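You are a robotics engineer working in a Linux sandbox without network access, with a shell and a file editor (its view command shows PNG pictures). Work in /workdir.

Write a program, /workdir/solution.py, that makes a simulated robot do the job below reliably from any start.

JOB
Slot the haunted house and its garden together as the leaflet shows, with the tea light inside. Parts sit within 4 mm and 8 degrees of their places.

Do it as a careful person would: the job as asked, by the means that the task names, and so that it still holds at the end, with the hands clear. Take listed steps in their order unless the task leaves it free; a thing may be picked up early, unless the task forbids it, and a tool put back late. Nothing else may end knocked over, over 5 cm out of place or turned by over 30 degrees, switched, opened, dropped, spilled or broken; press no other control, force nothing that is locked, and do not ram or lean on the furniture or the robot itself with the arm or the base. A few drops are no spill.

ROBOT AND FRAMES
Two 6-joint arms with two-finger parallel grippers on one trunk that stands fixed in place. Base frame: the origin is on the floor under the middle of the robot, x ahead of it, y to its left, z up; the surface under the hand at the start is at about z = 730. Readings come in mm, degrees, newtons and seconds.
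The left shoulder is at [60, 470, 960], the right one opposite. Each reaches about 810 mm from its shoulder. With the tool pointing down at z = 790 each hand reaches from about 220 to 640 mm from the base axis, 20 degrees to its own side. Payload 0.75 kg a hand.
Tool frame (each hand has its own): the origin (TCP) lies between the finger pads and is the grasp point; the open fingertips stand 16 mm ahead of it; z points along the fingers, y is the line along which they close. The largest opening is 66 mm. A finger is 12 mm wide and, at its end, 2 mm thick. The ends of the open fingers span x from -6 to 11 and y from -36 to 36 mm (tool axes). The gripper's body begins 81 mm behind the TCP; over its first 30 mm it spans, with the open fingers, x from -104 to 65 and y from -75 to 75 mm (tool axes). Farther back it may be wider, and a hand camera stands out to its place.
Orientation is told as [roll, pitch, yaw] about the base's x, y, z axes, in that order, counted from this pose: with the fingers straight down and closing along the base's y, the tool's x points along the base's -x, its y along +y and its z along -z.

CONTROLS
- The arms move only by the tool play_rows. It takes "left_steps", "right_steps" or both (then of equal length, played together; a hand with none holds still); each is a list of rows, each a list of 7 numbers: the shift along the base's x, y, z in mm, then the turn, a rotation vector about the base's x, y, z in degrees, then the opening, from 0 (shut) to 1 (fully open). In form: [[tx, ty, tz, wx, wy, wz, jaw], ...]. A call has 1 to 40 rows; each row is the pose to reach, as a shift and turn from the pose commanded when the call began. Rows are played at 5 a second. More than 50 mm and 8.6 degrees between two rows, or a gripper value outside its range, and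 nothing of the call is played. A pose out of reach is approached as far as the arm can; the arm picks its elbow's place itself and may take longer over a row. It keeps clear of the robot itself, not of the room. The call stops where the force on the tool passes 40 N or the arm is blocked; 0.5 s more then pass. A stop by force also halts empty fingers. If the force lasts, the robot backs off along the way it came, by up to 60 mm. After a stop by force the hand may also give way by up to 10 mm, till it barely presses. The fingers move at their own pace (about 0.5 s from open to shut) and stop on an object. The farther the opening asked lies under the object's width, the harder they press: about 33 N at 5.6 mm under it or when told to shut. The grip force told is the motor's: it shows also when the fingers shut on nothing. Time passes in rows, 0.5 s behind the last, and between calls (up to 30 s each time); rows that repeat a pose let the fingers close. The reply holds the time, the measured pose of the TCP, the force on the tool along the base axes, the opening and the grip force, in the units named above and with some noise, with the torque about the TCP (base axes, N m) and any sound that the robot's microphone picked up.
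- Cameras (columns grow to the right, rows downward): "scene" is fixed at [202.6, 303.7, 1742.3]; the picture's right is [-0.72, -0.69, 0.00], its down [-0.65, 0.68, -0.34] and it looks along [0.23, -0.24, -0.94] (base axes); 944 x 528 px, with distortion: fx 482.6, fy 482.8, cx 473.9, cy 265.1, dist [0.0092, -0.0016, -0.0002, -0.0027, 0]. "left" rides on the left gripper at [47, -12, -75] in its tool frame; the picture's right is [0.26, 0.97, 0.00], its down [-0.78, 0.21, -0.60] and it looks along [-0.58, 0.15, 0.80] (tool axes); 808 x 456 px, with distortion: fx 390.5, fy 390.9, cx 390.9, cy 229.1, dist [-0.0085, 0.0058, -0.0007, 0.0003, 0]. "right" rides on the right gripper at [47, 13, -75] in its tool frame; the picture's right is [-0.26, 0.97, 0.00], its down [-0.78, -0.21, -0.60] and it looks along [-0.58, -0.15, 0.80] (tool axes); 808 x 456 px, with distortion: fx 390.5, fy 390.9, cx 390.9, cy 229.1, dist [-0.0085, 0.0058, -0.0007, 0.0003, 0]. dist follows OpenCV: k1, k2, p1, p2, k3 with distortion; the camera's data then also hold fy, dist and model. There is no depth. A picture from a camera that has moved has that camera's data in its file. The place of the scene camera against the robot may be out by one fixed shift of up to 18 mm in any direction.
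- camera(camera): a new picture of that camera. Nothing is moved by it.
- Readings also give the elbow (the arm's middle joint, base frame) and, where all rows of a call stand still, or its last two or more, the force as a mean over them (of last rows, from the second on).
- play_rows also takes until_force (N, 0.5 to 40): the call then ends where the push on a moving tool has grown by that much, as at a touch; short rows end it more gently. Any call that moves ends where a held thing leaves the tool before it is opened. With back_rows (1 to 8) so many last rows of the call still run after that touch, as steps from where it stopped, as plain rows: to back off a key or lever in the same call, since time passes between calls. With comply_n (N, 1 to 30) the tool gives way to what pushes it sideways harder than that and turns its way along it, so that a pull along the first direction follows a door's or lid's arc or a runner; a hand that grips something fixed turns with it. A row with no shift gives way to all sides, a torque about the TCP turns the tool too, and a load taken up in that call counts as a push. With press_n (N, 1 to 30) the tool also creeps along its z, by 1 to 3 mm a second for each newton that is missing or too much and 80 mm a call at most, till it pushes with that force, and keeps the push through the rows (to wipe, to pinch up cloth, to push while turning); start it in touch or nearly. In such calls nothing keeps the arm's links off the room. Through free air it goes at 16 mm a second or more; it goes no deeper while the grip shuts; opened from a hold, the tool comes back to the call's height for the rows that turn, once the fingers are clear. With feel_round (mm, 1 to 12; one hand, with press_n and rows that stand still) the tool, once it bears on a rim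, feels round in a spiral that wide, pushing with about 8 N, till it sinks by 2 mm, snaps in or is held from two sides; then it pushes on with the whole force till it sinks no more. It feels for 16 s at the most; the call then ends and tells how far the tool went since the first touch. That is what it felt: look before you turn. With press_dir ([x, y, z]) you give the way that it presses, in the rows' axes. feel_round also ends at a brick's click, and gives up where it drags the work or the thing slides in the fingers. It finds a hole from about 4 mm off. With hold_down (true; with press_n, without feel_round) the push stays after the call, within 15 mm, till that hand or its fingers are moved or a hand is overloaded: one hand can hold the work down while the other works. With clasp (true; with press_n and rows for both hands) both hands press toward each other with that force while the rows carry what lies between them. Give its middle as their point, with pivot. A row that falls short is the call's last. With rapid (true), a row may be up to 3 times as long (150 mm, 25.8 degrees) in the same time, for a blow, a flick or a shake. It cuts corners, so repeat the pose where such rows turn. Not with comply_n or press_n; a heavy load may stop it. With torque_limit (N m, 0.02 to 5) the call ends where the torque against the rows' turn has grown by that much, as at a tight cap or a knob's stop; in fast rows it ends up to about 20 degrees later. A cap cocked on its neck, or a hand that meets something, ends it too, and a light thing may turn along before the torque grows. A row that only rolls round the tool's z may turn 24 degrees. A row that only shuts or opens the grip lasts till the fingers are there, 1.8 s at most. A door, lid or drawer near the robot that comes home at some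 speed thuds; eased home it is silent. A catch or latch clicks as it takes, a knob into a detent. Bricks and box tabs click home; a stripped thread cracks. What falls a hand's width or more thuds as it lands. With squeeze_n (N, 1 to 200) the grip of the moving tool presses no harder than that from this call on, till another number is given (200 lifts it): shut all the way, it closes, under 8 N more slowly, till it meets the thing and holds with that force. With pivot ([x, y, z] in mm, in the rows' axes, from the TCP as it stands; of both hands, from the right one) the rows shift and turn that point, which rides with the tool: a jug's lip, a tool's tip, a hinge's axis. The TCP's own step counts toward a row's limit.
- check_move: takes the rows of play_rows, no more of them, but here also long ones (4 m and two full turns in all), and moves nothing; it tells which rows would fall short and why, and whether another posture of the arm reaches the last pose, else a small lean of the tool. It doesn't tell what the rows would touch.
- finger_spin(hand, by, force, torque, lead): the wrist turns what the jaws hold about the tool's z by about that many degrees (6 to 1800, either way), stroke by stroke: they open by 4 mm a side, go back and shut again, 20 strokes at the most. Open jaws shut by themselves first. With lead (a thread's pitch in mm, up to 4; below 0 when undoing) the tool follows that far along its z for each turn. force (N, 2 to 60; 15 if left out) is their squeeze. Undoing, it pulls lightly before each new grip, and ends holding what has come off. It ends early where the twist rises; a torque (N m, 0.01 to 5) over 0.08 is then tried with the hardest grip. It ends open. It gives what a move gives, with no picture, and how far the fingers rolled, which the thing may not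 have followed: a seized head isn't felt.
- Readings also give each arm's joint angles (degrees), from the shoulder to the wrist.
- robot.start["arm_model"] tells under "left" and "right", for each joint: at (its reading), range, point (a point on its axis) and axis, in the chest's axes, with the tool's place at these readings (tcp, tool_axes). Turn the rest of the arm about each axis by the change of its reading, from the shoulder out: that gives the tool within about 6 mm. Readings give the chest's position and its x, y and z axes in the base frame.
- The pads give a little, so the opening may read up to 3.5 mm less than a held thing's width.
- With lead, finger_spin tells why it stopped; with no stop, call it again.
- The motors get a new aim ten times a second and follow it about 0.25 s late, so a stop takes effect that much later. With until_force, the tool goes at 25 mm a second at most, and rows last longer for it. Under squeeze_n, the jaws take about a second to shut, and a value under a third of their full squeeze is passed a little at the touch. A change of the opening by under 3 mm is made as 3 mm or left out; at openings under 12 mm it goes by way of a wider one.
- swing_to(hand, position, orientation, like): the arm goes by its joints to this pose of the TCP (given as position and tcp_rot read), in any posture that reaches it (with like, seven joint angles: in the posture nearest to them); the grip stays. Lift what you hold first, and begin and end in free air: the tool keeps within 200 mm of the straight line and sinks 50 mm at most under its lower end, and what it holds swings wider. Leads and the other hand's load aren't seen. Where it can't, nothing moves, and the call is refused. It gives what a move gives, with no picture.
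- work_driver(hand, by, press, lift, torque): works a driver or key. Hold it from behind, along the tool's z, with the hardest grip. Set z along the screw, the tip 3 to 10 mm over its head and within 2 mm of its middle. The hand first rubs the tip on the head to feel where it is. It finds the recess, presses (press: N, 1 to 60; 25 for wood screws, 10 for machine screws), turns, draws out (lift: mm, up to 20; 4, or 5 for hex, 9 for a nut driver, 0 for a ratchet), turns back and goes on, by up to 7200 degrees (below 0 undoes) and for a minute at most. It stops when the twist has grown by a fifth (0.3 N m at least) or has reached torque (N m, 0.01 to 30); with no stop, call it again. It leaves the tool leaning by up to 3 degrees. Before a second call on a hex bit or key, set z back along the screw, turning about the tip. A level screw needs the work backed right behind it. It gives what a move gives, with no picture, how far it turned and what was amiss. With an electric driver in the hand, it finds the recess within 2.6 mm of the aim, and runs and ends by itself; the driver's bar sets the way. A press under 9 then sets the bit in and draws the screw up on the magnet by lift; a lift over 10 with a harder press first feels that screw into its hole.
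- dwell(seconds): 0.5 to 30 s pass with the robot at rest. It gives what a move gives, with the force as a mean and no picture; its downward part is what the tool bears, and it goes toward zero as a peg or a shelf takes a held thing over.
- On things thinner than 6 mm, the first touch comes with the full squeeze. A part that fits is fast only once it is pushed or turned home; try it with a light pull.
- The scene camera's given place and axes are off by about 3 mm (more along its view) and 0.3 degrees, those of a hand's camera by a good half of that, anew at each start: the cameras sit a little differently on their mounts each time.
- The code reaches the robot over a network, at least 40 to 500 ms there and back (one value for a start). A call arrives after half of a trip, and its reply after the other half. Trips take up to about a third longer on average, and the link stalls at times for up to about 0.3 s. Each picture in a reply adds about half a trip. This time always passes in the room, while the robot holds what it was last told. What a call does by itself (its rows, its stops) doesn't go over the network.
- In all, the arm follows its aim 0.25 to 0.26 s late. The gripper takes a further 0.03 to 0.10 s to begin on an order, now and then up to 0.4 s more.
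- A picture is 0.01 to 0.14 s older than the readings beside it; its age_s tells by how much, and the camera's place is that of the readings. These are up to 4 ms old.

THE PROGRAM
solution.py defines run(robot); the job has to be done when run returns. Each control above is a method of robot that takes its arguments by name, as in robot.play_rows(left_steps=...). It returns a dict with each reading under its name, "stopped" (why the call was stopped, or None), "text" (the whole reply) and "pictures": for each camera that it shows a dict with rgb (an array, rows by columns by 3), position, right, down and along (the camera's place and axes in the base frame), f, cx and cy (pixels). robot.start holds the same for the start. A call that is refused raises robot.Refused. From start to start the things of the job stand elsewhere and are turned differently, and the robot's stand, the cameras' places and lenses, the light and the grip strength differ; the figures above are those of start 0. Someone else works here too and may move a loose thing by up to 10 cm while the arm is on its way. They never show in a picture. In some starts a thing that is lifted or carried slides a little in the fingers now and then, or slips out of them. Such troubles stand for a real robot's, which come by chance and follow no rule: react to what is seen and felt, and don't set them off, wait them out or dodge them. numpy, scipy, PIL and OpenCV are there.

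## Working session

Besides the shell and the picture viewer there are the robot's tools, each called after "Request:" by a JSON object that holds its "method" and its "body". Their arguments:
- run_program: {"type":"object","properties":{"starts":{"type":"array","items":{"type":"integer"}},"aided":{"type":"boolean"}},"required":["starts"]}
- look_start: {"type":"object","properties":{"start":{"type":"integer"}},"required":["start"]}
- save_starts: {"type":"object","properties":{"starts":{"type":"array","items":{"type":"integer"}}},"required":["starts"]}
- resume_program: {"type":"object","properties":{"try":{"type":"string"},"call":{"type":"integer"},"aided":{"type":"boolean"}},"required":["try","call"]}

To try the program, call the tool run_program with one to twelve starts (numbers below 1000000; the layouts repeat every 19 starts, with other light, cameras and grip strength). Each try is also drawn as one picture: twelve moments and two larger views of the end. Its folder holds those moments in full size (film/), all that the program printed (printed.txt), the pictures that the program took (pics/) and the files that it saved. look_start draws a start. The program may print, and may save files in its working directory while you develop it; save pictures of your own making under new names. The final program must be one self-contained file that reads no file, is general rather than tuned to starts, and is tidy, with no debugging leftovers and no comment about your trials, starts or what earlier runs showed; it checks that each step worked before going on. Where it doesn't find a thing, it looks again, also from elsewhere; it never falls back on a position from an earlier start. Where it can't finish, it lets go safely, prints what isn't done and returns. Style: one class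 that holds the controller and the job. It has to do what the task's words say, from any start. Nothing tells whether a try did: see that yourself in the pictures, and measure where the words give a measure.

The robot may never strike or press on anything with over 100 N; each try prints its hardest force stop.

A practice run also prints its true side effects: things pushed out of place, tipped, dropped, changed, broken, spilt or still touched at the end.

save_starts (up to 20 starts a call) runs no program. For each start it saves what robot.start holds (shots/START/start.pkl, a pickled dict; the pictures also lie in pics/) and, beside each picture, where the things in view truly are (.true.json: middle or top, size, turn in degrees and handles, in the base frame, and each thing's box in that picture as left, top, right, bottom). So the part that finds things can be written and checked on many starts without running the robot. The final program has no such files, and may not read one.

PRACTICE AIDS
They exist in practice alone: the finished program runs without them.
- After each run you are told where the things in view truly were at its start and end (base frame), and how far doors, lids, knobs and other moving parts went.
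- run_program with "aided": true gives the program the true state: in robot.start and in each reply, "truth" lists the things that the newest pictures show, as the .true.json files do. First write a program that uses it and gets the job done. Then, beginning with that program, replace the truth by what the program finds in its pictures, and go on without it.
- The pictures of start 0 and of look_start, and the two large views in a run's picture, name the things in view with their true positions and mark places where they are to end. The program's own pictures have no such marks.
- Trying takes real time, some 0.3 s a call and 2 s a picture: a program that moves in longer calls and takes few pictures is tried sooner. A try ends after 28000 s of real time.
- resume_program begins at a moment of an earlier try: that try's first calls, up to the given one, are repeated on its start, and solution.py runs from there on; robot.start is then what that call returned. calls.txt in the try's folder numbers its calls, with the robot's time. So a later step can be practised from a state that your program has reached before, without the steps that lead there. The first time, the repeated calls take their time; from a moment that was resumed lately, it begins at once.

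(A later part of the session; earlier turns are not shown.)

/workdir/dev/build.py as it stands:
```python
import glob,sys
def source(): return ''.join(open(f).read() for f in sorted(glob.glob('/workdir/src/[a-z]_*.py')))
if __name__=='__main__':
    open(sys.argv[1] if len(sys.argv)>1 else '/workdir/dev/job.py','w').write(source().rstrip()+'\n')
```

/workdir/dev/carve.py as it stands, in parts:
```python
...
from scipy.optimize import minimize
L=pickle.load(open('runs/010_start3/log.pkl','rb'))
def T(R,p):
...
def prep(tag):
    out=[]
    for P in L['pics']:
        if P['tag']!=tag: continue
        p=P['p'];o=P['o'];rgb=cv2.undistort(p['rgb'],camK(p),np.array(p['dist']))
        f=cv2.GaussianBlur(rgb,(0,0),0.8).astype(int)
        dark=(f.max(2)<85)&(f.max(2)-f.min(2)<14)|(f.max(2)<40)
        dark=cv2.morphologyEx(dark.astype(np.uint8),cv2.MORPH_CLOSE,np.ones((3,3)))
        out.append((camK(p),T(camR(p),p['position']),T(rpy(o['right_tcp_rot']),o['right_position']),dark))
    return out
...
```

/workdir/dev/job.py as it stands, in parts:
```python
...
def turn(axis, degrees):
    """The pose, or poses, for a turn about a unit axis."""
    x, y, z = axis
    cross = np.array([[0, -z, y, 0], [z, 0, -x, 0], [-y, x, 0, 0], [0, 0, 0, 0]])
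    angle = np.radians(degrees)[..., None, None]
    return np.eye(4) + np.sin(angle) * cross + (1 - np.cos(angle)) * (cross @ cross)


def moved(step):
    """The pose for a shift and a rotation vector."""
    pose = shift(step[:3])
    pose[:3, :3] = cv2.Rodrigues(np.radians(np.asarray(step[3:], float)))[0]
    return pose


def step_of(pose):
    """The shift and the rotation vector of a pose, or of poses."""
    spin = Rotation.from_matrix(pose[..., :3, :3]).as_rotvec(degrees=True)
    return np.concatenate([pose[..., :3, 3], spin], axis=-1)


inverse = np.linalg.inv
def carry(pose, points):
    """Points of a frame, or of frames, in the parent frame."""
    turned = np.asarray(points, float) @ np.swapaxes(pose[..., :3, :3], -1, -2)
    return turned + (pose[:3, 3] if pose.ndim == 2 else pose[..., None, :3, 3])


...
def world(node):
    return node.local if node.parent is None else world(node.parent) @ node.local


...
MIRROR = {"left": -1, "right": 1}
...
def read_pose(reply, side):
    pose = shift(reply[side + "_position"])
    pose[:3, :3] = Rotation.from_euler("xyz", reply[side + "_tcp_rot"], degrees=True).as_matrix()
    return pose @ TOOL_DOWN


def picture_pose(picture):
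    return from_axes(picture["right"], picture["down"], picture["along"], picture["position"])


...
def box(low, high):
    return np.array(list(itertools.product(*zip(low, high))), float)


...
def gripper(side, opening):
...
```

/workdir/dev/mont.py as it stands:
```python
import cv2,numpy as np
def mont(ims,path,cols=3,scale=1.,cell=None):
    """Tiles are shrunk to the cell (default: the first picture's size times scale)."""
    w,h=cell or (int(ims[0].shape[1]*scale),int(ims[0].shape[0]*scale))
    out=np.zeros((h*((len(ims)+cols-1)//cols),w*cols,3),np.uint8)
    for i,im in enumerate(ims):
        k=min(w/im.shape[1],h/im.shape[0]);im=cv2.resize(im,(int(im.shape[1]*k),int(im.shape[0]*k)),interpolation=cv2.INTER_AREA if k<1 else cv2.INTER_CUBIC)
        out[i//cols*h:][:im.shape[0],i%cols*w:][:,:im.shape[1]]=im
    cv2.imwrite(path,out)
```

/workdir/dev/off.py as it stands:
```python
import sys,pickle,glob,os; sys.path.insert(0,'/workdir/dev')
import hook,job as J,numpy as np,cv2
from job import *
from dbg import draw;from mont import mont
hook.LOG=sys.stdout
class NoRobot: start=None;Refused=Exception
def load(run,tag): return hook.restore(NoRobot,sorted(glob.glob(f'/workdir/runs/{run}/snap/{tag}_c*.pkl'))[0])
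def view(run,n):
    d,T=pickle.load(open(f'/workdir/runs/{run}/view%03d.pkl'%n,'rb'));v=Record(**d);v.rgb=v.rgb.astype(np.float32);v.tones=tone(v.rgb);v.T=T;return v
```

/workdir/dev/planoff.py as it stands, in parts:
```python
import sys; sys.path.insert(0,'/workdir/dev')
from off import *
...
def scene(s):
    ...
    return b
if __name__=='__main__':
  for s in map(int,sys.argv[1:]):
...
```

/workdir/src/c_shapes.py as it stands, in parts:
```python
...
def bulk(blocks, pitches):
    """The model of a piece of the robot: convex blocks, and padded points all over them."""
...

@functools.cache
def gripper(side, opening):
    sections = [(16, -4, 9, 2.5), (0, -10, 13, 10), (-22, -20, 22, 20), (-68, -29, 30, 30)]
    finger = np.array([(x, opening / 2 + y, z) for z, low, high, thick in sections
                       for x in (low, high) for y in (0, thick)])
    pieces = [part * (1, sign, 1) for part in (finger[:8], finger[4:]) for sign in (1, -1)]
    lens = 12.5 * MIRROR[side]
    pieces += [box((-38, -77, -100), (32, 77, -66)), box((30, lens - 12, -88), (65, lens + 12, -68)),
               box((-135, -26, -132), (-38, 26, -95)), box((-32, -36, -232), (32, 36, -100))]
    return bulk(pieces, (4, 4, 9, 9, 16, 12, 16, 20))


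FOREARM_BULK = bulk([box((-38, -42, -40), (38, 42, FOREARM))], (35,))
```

View /workdir/pics/g.png

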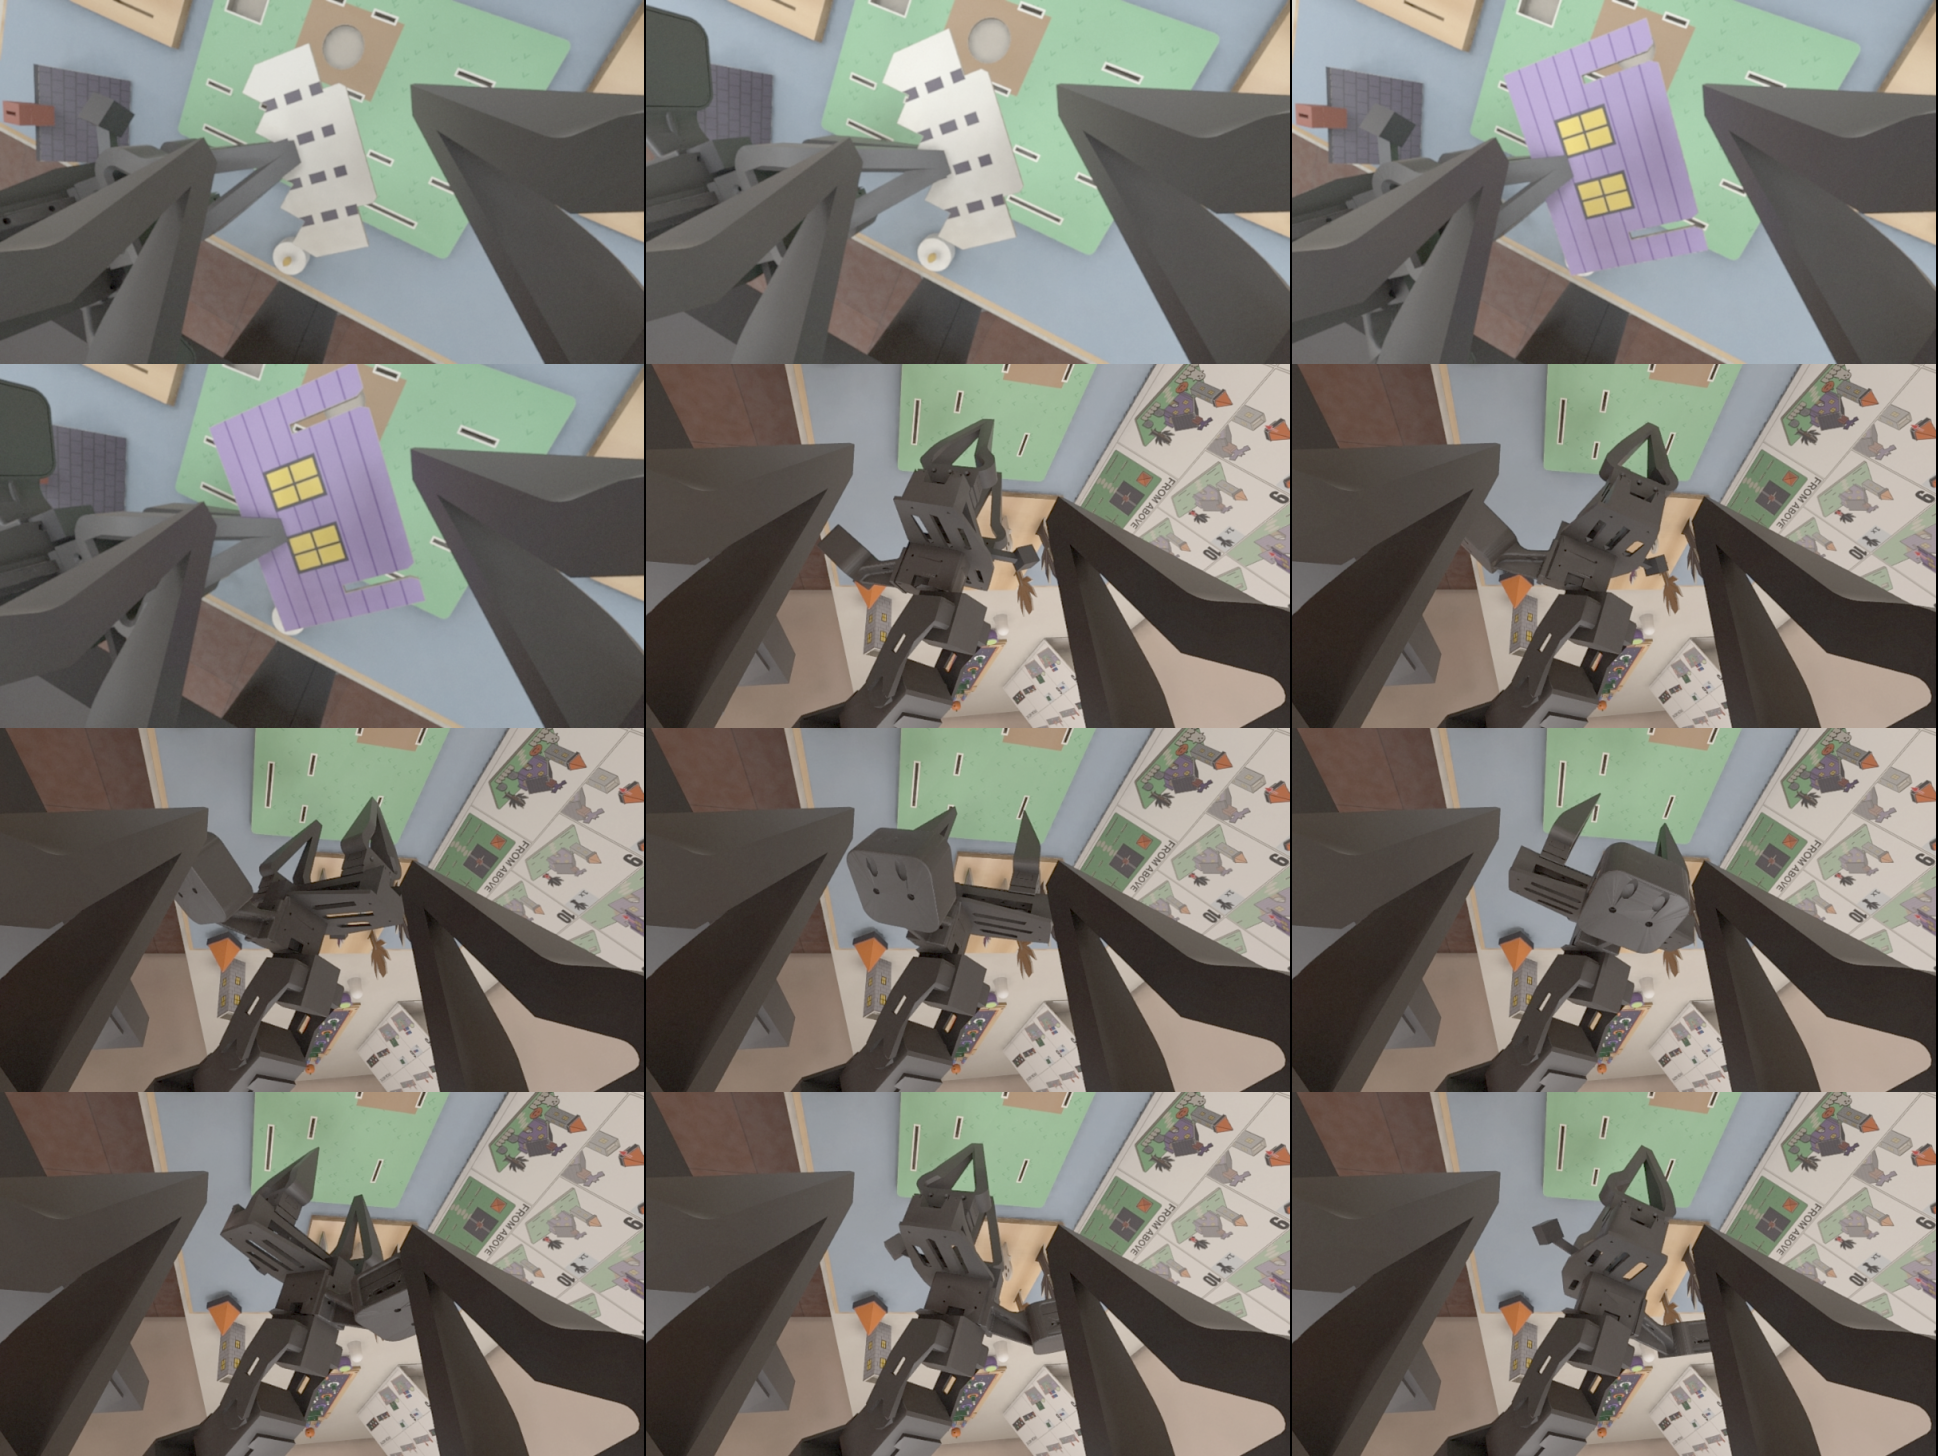

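```bash
cd /workdir && cat > dev/gov.py <<'E'
import sys,pickle; sys.path.insert(0,'/workdir/dev')
import numpy as np,cv2
from job import *
from mont import mont
L=pickle.load(open('runs/010_start3/log.pkl','rb'))
P=[p for p in L['pics'] if p['tag'] in('grip1','grip0')]
print([(i,p['tag'],p['o']['right_tcp_rot']) for i,p in enumerate(P)])
def get(i):
    p=P[i]['p'];K=np.array([[p['f'],0,p['cx']],[0,p['fy'],p['cy']],[0,0,1]])
    rgb=cv2.undistort(p['rgb'],K,np.array(p['dist']))
    return K,picture_pose(p),read_pose(P[i]['o'],'right'),rgb
if __name__=='__main__':
    ims=[]
    for i in map(int,sys.argv[1:]):
        K,C,H,rgb=get(i);k=4
        uv=carry(inverse(C)@H,[(0,0,-55)])[0];uv=uv[:2]/uv[2]*np.diag(K)[:2]+K[:2,2]
        x0,y0=int(uv[0]-140),int(max(0,uv[1]-120))
        im=(255*np.clip(rgb[y0:y0+240,x0:x0+280]/140.,0,1)**.6).astype(np.uint8)[...,::-1]
        im=cv2.resize(im,None,fx=k,fy=k,interpolation=cv2.INTER_CUBIC)
        for g in range(0,281,20):
            cv2.line(im,(g*k,0),(g*k,12),(0,255,255),1);cv2.putText(im,str(x0+g),(g*k+2,24),0,.5,(0,255,255),1)
            cv2.line(im,(0,g*k),(12,g*k),(0,255,255),1);cv2.putText(im,str(y0+g),(14,g*k+5),0,.5,(0,255,255),1)
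        def pr(X):
            X=carry(inverse(C)@H,X);return ((X[:,:2]/X[:,2:]*np.diag(K)[:2]+K[:2,2]-(x0,y0)+.5)*k).astype(int)
        for b in [box((-38,-77,-100),(32,77,-66))]:
            u=pr(b)
            for a in range(8):
                for c in(1,2,4):
                    if not a&c: cv2.line(im,tuple(u[a]),tuple(u[a|c]),(0,255,0),1)
        o=33 if P[i]['tag']=='grip1' else 0
        for u in pr(np.array([(x,s*o,16) for x in(-4,9) for s in(1,-1)])): cv2.circle(im,tuple(u),3,(0,0,255),-1)
        cv2.putText(im,str(i),(60,80),0,2,(0,0,255),3);ims.append(im)
    mont(ims,'pics/g.png',2,.85)
E
python3 dev/gov.py 0 3 6 9
```

```text
[(0, 'grip1', [-15.0, 24.5, -165.1]), (1, 'grip1', [-25.0, 14.0, 165.7]), (2, 'grip1', [-28.5, 0.0, 138.5]), (3, 'grip1', [-25.3, -13.9, 112.1]), (4, 'grip1', [-15.1, -24.4, 81.7]), (5, 'grip1', [0.2, -28.5, 48.4]), (6, 'grip1', [15.1, -24.5, 15.7]), (7, 'grip1', [25.5, -14.2, -15.2]), (8, 'grip1', [28.9, -0.2, -41.8]), (9, 'grip1', [25.6, 13.8, -69.0]), (10, 'grip1', [15.7, 24.2, -98.4]), (11, 'grip0', [15.6, 24.3, -98.6]), (12, 'grip0', [25.4, 13.6, -68.9]), (13, 'grip0', [28.7, -0.1, -42.3]), (14, 'grip0', [25.3, -13.9, -15.3]), (15, 'grip0', [15.6, -24.4, 14.7]), (16, 'grip0', [0.3, -28.7, 48.1]), (17, 'grip0', [-14.9, -24.8, 81.1]), (18, 'grip0', [-24.9, -13.8, 111.2]), (19, 'grip0', [-28.2, 0.1, 138.2]), (20, 'grip0', [-25.0, 13.6, 165.2]), (21, 'grip0', [-14.7, 24.4, -164.9])]
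```

View /workdir/pics/g.png

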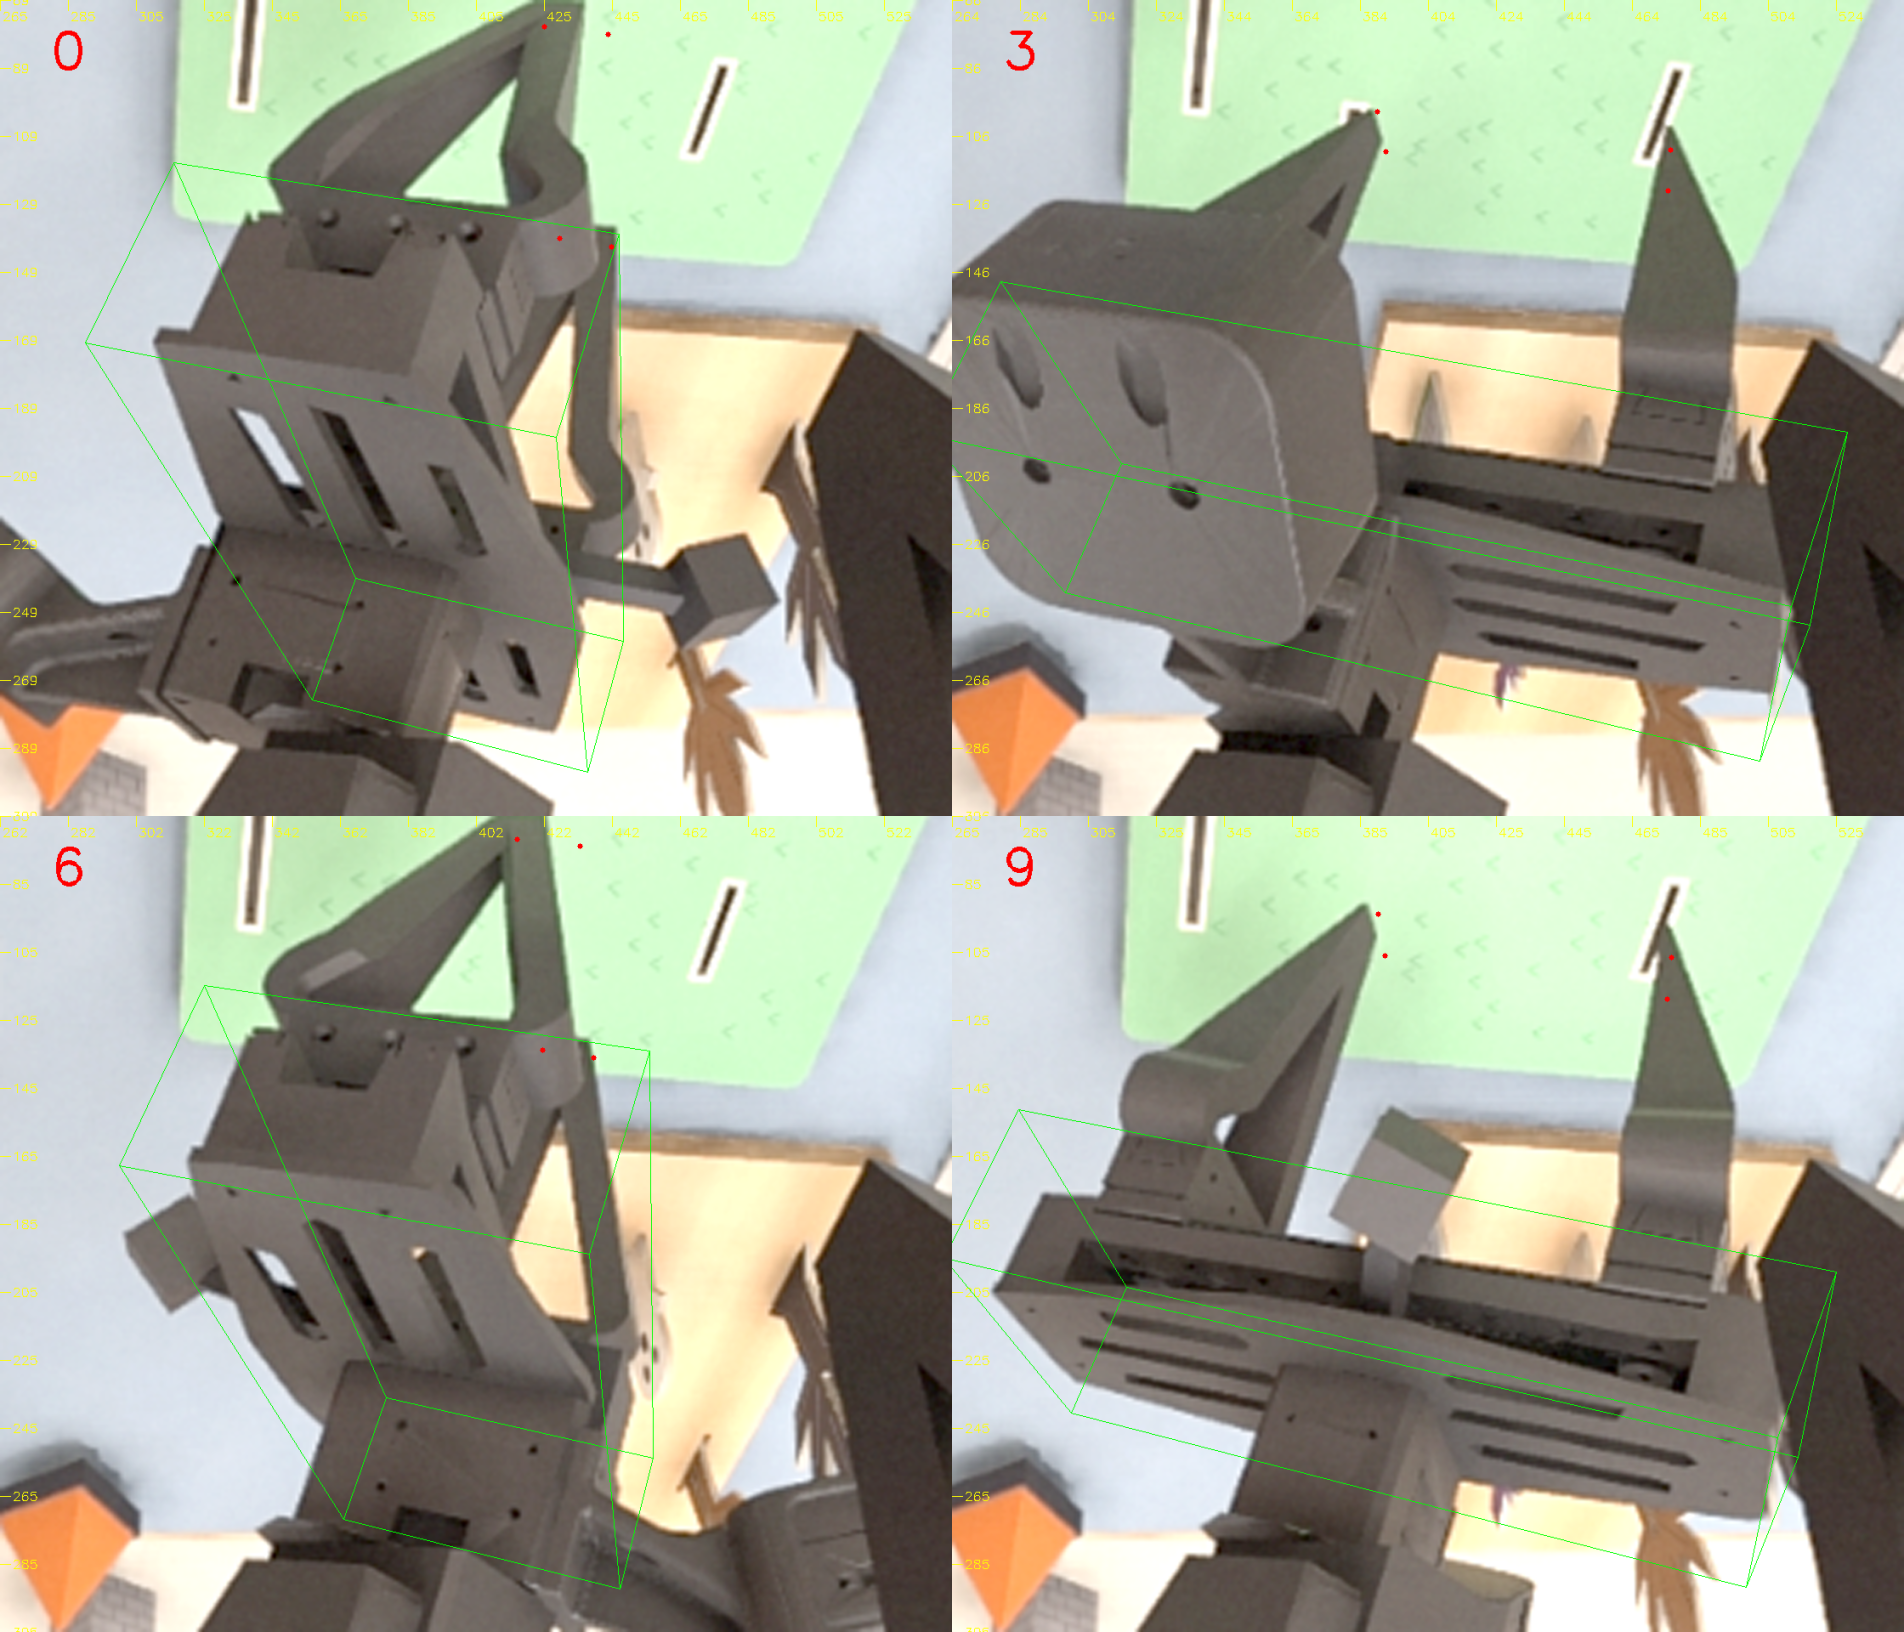

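```bash
cd /workdir && cat > dev/gfit.py <<'E'
import sys; sys.path.insert(0,'/workdir/dev')
from gov import *
O={0:(265,69,0,0),3:(264,66,952,0),6:(262,65,0,816),9:(265,65,952,816)}
V={i:get(i) for i in O}
def ray(i,u,v): x0,y0,a,b=O[i];return np.array([x0+(u-a)/3.4-.5,y0+(v-b)/3.4-.5])
def proj(i,X,c):
    K,C,H,_=V[i];A=V[0][2];M=inverse(C)@A@moved(c[:6])@inverse(A)@H@turn(Z,c[6])
    X=carry(M,[X])[0];return X[:2]/X[2]*np.diag(K)[:2]+K[:2,2]
near={i:np.sign(carry(inverse(V[i][2]),V[i][1][:3,3][None])[0]) for i in O};print(near)
sR={i:1 if proj(i,(0,50,0),np.zeros(7))[0]>proj(i,(0,-50,0),np.zeros(7))[0] else -1 for i in(3,9)}
def res(p):
    c=p[:7];xa,xb,Yb,zb,xc,xd,Yf,zf,yt=p[7:];s0,s6=near[0][1],near[6][1]
    obs=[(0,(xa,s0*Yb,zb),157,345),(0,(xb,s0*Yb,zb),440,392),(0,(xc,s0*Yf,zf),248,215),(0,(xd,s0*Yf,zf),465,250),(0,(xb,-s0*Yb,zb),555,730),
     (6,(xb,s6*Yb,zb),191,1163),(6,(xa,s6*Yb,zb),468,1212),(6,(xd,s6*Yf,zf),250,1032),(6,(xc,s6*Yf,zf),455,1068),
     (9,(xb,-sR[9]*Yb,zb),996,1290),(9,(xd,-sR[9]*Yf,zf),1043,1195),(9,(xa,-sR[9]*Yb,zb),1055,1380),(9,(xb,sR[9]*Yb,zb),1785,1420),(9,(xa,sR[9]*Yb,zb),1770,1518),
     (3,(xa,sR[3]*Yb,zb),1790,608),(3,(xb,sR[3]*Yb,zb),1768,692),
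     (3,(-4,-sR[3]*yt,16),1372,112),(3,(-4,sR[3]*yt,16),1668,127),(9,(9,-sR[9]*yt,16),1367,905),(9,(9,sR[9]*yt,16),1668,925)]
    return np.concatenate([proj(i,X,c)-ray(i,u,v) for i,X,u,v in obs]+[c/5,[(yt-34.5)/.5]])
r=least_squares(res,np.r_[np.zeros(7),-25,25,75,-100,-20,20,72,-80,34.5]);np.set_printoptions(precision=1,suppress=True);print(r.x,r.fun)
c=r.x[:7];ims=[]
def hull_edges(b):
    h=ConvexHull(b);E=set()
    for i,s in enumerate(h.simplices):
        for k,n in enumerate(h.neighbors[i]):
            if np.abs(h.equations[i]-h.equations[n]).max()>1e-3: E.add(tuple(sorted(np.delete(s,k))))
    return E
import job
blocks=[];job.bulk=lambda b,p:blocks.extend(b);job.gripper.cache_clear();job.gripper('right',66)
for i in map(int,sys.argv[1:]):
    V[i]=get(i);K,C,H,rgb=V[i];k=4;x0,y0=220,40
    im=cv2.resize((255*np.clip(rgb[y0:y0+300,x0:x0+340]/140.,0,1)**.6).astype(np.uint8)[...,::-1],None,fx=k,fy=k,interpolation=cv2.INTER_CUBIC)
    for b in blocks:
        u=[tuple(((proj(i,X,c)-(x0,y0)+.5)*k).astype(int)) for X in b]
        for a,e in hull_edges(b): cv2.line(im,u[a],u[e],(0,255,0),2)
    ims.append(im)
if ims: mont(ims,'pics/g.png',3,.48)
E
python3 dev/gfit.py | tail -5
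```

```text
[ -2.9   0.3   4.5   1.4  -1.1  -2.5  -0.8 -24.3  19.1  76.6 -97.6 -17.3
  16.6  77.3 -74.6  34.2] [ 0.8  0.3 -0.4 -1.5  1.3  2.1  0.1 -1.   1.2 -0.8 -0.9  0.8 -0.7 -2.7
  0.5  2.   1.7 -2.4 -1.8 -1.  -2.1  0.1  6.2 -0.6 -1.   4.9 -1.7  1.
 -0.2 -0.3  2.   0.9 -2.1 -2.6 -1.  -0.9 -0.9  0.2 -0.9  1.8 -0.6  0.1
  0.9  0.3 -0.2 -0.5 -0.2 -0.7]
```

```bash
cd /workdir && python3 - <<'E'
s=open('src/c_shapes.py').read()
a=s.index('@functools.cache');b=s.index('FOREARM_BULK')
s=s[:a]+'''@functools.cache
def gripper(side, opening):
    sections = [(16, -4, 9, 2.5), (0, -8, 12, 9), (-22, -17, 19, 17), (-55, -29, 27, 25),
                (-78, -25, 22, 27)]
    finger = np.array([(x, opening / 2 + y, z) for z, low, high, thick in sections
                       for x in (low, high) for y in (0, thick)])
    pieces = [part * (1, sign, 1) for part in (finger[:8], finger[4:]) for sign in (1, -1)]
    lens = 13 * MIRROR[side]
    pieces += [box((-25, -76, -102), (21, 76, -78)), box((35, lens - 12, -96), (65, lens + 12, -70)),
               box((-135, -24, -145), (-80, 24, -95)), box((-80, -16, -150), (-30, 16, -115)),
               box((-32, -26, -150), (32, 26, -100)), box((-32, -36, -232), (32, 36, -150))]
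    return bulk(pieces, (4, 4, 8, 8, 10, 10, 14, 16, 16, 20))


'''+s[b:]
open('src/c_shapes.py','w').write(s)
E
python3 dev/build.py; python3 dev/gfit.py 0 2 4 6 8 9 >/dev/null
```

```text
(no output)
```

View /workdir/pics/g.png

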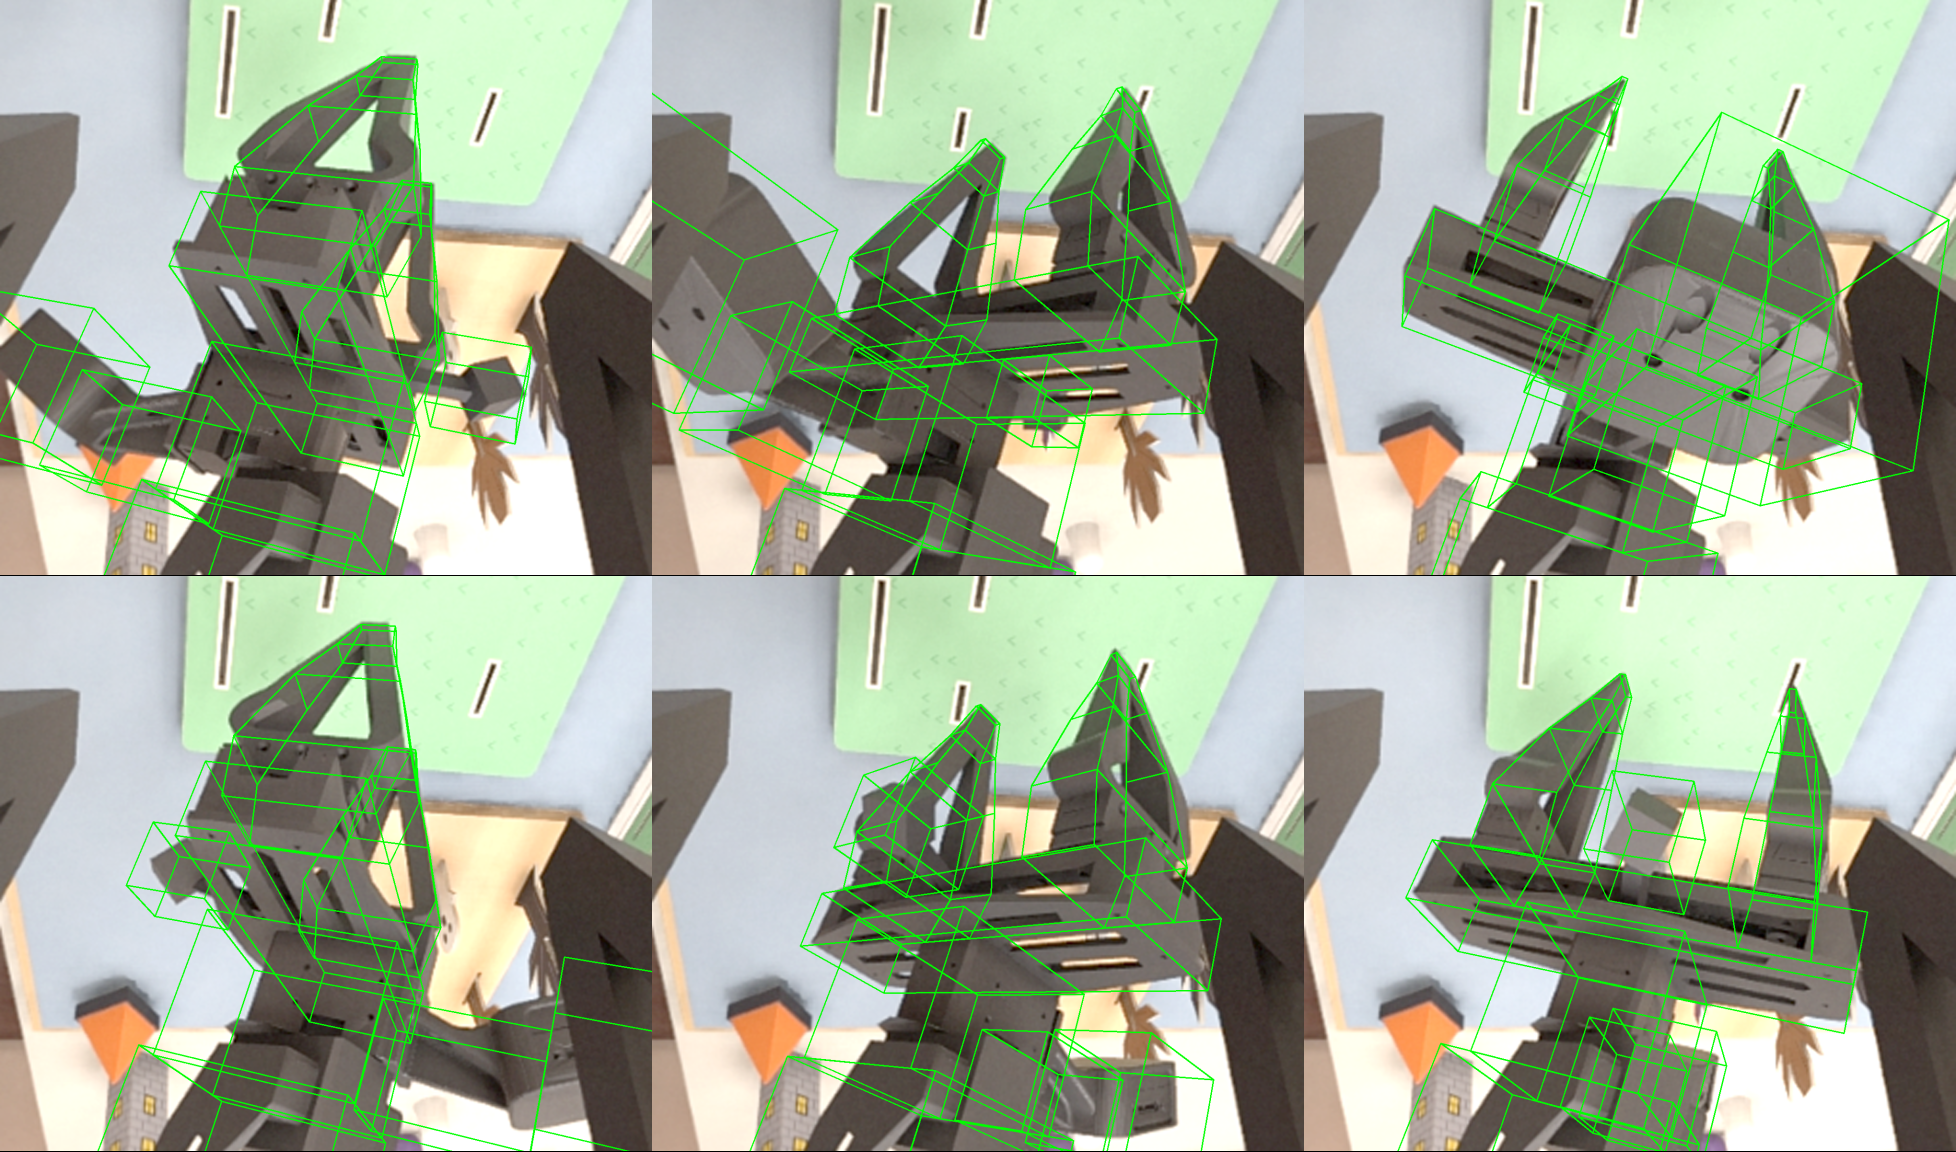

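```bash
cd /workdir && python3 - <<'E'
s=open('src/c_shapes.py').read()
s=s.replace("(-22, -17, 19, 17), (-55, -29, 27, 25),\n                (-78, -25, 22, 27)]","(-22, -18, 19, 19), (-48, -30, 28, 26),\n                (-78, -25, 22, 27)]").replace("box((-135, -24, -145), (-80, 24, -95))","box((-126, -23, -150), (-80, 23, -100))")
open('src/c_shapes.py','w').write(s)
E
python3 dev/build.py; (python3 dev/planoff.py 0 1 2 3 4 5 6 7 8 > /tmp/a.txt & python3 dev/planoff.py 9 10 11 12 13 14 15 16 17 18 > /tmp/b.txt; wait; cat /tmp/a.txt /tmp/b.txt)
python3 - <<'E'
import sys;sys.path.insert(0,'/workdir/dev')
from planoff import *
for s in range(19):
    b=scene(s);print(s,step_of(b.base.local)[[0,1,5]].round(),[step_of(world(t))[[0,1,5]].round() for t in b.things if t.name in('rack','leaflet')])
E
```

```text
0 tea:r6 doo:l2 win:l1 sid:XX(p[187/0],g[0/0]) sid:XX(p[273/0],g[0/0]) roo:l0 bat:r4 tow:r1 cap:r1 bla:XX(p[0/45],g[13/0]) bro:rH11 gra:XX(p[0/133],g[0/0]) gra:XX(p[0/160],g[0/0]) pum:XX(p[0/158],g[0/0]) gho:r2 fen:l5 fen:XX(p[192/0],g[0/0]) t6
1 tea:l3 doo:l1 win:l1 sid:XX(p[207/0],g[0/0]) sid:XX(p[273/0],g[0/0]) roo:l0 bat:r3 tow:rH8 cap:rS11 bla:r1 bro:r2 gra:r1 gra:r0 pum:XX(p[0/158],g[0/0]) gho:rH11 fen:l1 fen:l2 t9
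2 tea:r5 doo:XX(p[0/0],g[96/177]) win:lH15 sid:XX(p[176/0],g[0/0]) sid:XX(p[269/0],g[0/0]) roo:l7 bat:r3 tow:rH8 cap:rS12 bla:r3 bro:r3 gra:r1 gra:r0 pum:XX(p[0/158],g[0/0]) gho:rH11 fen:l2 fen:lH10 t8
3 tea:l4 doo:l2 win:l3 sid:XX(p[185/0],g[0/0]) sid:XX(p[273/0],g[0/0]) roo:l1 bat:r6 tow:rH8 cap:rS11 bla:r5 bro:r4 gra:r2 gra:r0 pum:XX(p[0/158],g[0/0]) gho:rH11 fen:l1 fen:l3 t7
4 tea:r5 doo:l1 win:l2 sid:XX(p[187/0],g[0/0]) sid:XX(p[273/0],g[0/0]) roo:l1 bat:r2 tow:rH8 cap:rS11 bla:r1 bro:r2 gra:r1 gra:r0 pum:XX(p[0/158],g[0/0]) gho:rH11 fen:l1 fen:l3 t10
5 tea:r4 doo:l2 win:l5 sid:XX(p[177/0],g[0/0]) sid:XX(p[273/0],g[0/0]) roo:l4 bat:r2 tow:rH7 cap:rS11 bla:r1 bro:r2 gra:r1 gra:r0 pum:XX(p[0/158],g[0/0]) gho:rH11 fen:l1 fen:lH10 t10
6 tea:r3 doo:l6 win:lH10 sid:XX(p[176/0],g[0/0]) sid:XX(p[273/0],g[0/0]) roo:XX(p[10/0],g[0/20]) bat:r1 tow:r3 cap:r4 bla:r1 bro:r3 gra:r1 gra:r0 pum:XX(p[0/158],g[0/0]) gho:rH11 fen:l2 fen:lH10 t7
7 tea:r3 doo:l2 win:l1 sid:XX(p[183/0],g[0/0]) sid:XX(p[273/0],g[0/0]) roo:l1 bat:r1 tow:r0 cap:r0 bla:r6 bro:r7 gra:rH14 gra:rH13 pum:XX(p[0/158],g[0/0]) gho:r2 fen:lH12 fen:l4 t5
8 tea:r4 doo:l2 win:l7 sid:XX(p[187/0],g[0/0]) sid:XX(p[273/0],g[0/0]) roo:l1 bat:r2 tow:r5 cap:r7 bla:r4 bro:r3 gra:r3 gra:r1 pum:XX(p[0/158],g[0/0]) gho:XX(p[0/235],g[0/0]) fen:l3 fen:l1 t5
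9 tea:r3 doo:l4 win:lH9 sid:XX(p[178/0],g[0/0]) sid:XX(p[273/0],g[0/0]) roo:l3 bat:r1 tow:r2 cap:XX(p[0/0],g[0/8]) bla:r2 bro:r3 gra:r3 gra:r1 pum:XX(p[0/158],g[0/0]) gho:XX(p[0/235],g[0/0]) fen:l6 fen:l1 t5
10 tea:l5 doo:XX(p[0/0],g[170/52]) win:XX(p[0/0],g[18/0]) sid:XX(p[176/0],g[0/0]) sid:XX(p[265/0],g[0/0]) roo:l1 bat:r10 tow:rH8 cap:rS12 bla:XX(p[0/0],g[0/68]) bro:r7 gra:r3 gra:r1 pum:XX(p[0/158],g[0/0]) gho:rH12 fen:l1 fen:l4 t8
11 tea:r5 doo:XX(p[0/0],g[0/191]) win:XX(p[0/0],g[0/49]) sid:XX(p[58/0],g[0/0]) sid:XX(p[265/0],g[0/0]) roo:XX(p[18/0],g[0/16]) bat:r4 tow:rH11 cap:rS16 bla:XX(p[0/0],g[0/123]) bro:XX(p[0/0],g[0/33]) gra:r1 gra:r0 pum:XX(p[0/158],g[0/0]) gho:rH12 fen:l3 fen:lH10 t6
12 tea:l4 doo:l2 win:l4 sid:XX(p[185/0],g[0/0]) sid:XX(p[266/0],g[0/0]) roo:l1 bat:r4 tow:rH8 cap:XX(p[0/0],g[16/0]) bla:r3 bro:r3 gra:r2 gra:r0 pum:XX(p[0/158],g[0/0]) gho:rH11 fen:l1 fen:l2 t8
13 tea:r4 doo:l9 win:lH10 sid:XX(p[176/0],g[0/0]) sid:XX(p[273/0],g[0/0]) roo:r2 bat:r1 tow:r4 cap:r5 bla:r1 bro:r3 gra:r1 gra:r0 pum:XX(p[0/158],g[0/0]) gho:rH11 fen:l2 fen:lH10 t7
14 tea:l4 doo:l2 win:l4 sid:XX(p[185/0],g[0/0]) sid:XX(p[272/0],g[0/0]) roo:l1 bat:r6 tow:rH8 cap:rS11 bla:r4 bro:r4 gra:r2 gra:r0 pum:XX(p[0/158],g[0/0]) gho:rH11 fen:l1 fen:l2 t8
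15 tea:r8 doo:l2 win:l3 sid:XX(p[186/0],g[0/0]) sid:XX(p[272/0],g[0/0]) roo:l1 bat:r6 tow:rH8 cap:rS11 bla:r4 bro:r4 gra:r2 gra:r0 pum:XX(p[0/158],g[0/0]) gho:rH11 fen:l1 fen:l2 t8
16 tea:l6 doo:l2 win:l3 sid:XX(p[185/0],g[0/0]) sid:XX(p[273/0],g[0/0]) roo:l1 bat:r6 tow:rH8 cap:XX(p[0/0],g[15/0]) bla:r5 bro:r4 gra:r2 gra:r0 pum:XX(p[0/158],g[0/0]) gho:rH11 fen:l1 fen:l3 t7
17 tea:r4 doo:l9 win:lH10 sid:XX(p[176/0],g[0/0]) sid:XX(p[273/0],g[0/0]) roo:r4 bat:r1 tow:r4 cap:XX(p[0/0],g[9/5]) bla:r1 bro:r3 gra:r1 gra:r0 pum:XX(p[0/158],g[0/0]) gho:rH11 fen:l2 fen:lH10 t6
18 tea:r3 doo:l8 win:lH10 sid:XX(p[176/0],g[0/0]) sid:XX(p[273/0],g[0/0]) roo:XX(p[17/0],g[0/20]) bat:r1 tow:r3 cap:XX(p[0/0],g[9/5]) bla:r1 bro:r2 gra:r1 gra:r0 pum:XX(p[0/158],g[0/0]) gho:rH11 fen:l2 fen:lH10 t6
0 [457.  50.  12.] [array([660.,  44.,   0.]), array([553., 344.,   0.]), array([ 553., -256.,    0.])]
1 [430.  42. -90.] [array([605.,  41.,   0.]), array([498., 341.,   0.]), array([ 498., -259.,    0.])]
2 [508. -53. -92.] [array([682., -59.,  -2.]), array([585., 244.,  -2.]), array([ 564., -356.,   -2.])]
3 [485.  45. -90.] [array([660.,  44.,   0.]), array([553., 344.,   0.]), array([ 553., -256.,    0.])]
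4 [438.  -6. -88.] [array([614.,  -1.,   2.]), array([497., 295.,   2.]), array([ 518., -305.,    2.])]
5 [453. -54. -90.] [array([628., -55.,   0.]), array([521., 245.,   0.]), array([ 521., -355.,    0.])]
6 [ 468. -105.  -89.] [array([ 644., -104.,    1.]), array([532., 194.,   1.]), array([ 542., -406.,    1.])]
7 [481. -12.  91.] [array([630.,  -6.,   0.]), array([523., 294.,   0.]), array([ 523., -306.,    0.])]
8 [ 449.   15. -177.] [array([660.,  44.,   0.]), array([553., 344.,   0.]), array([ 553., -256.,    0.])]
9 [460. -20. 175.] [array([660.,  -6.,   0.]), array([553., 294.,   0.]), array([ 553., -306.,    0.])]
10 [523.  44. -91.] [array([699.,  39.,  -1.]), array([597., 341.,  -1.]), array([ 587., -259.,   -1.])]
11 [ 535. -105.  -90.] [array([ 710., -106.,    0.]), array([603., 194.,   0.]), array([ 603., -406.,    0.])]
12 [476.  48. -93.] [array([651.,  38.,  -3.]), array([559., 343.,  -3.]), array([ 528., -256.,   -3.])]
13 [ 485. -105.  -90.] [array([ 660., -106.,    0.]), array([553., 194.,   0.]), array([ 553., -406.,    0.])]
14 [484.  46. -91.] [array([657.,  43.,  -1.]), array([555., 345.,  -1.]), array([ 545., -255.,   -1.])]
15 [482.  50. -91.] [array([655.,  46.,  -1.]), array([553., 348.,  -1.]), array([ 543., -252.,   -1.])]
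16 [485.  45. -90.] [array([660.,  44.,   0.]), array([553., 344.,   0.]), array([ 553., -256.,    0.])]
17 [ 485. -105.  -90.] [array([ 660., -106.,    0.]), array([553., 194.,   0.]), array([ 553., -406.,    0.])]
18 [ 475. -109.  -91.] [array([ 649., -112.,   -1.]), array([547., 190.,  -1.]), array([ 537., -410.,   -1.])]
```

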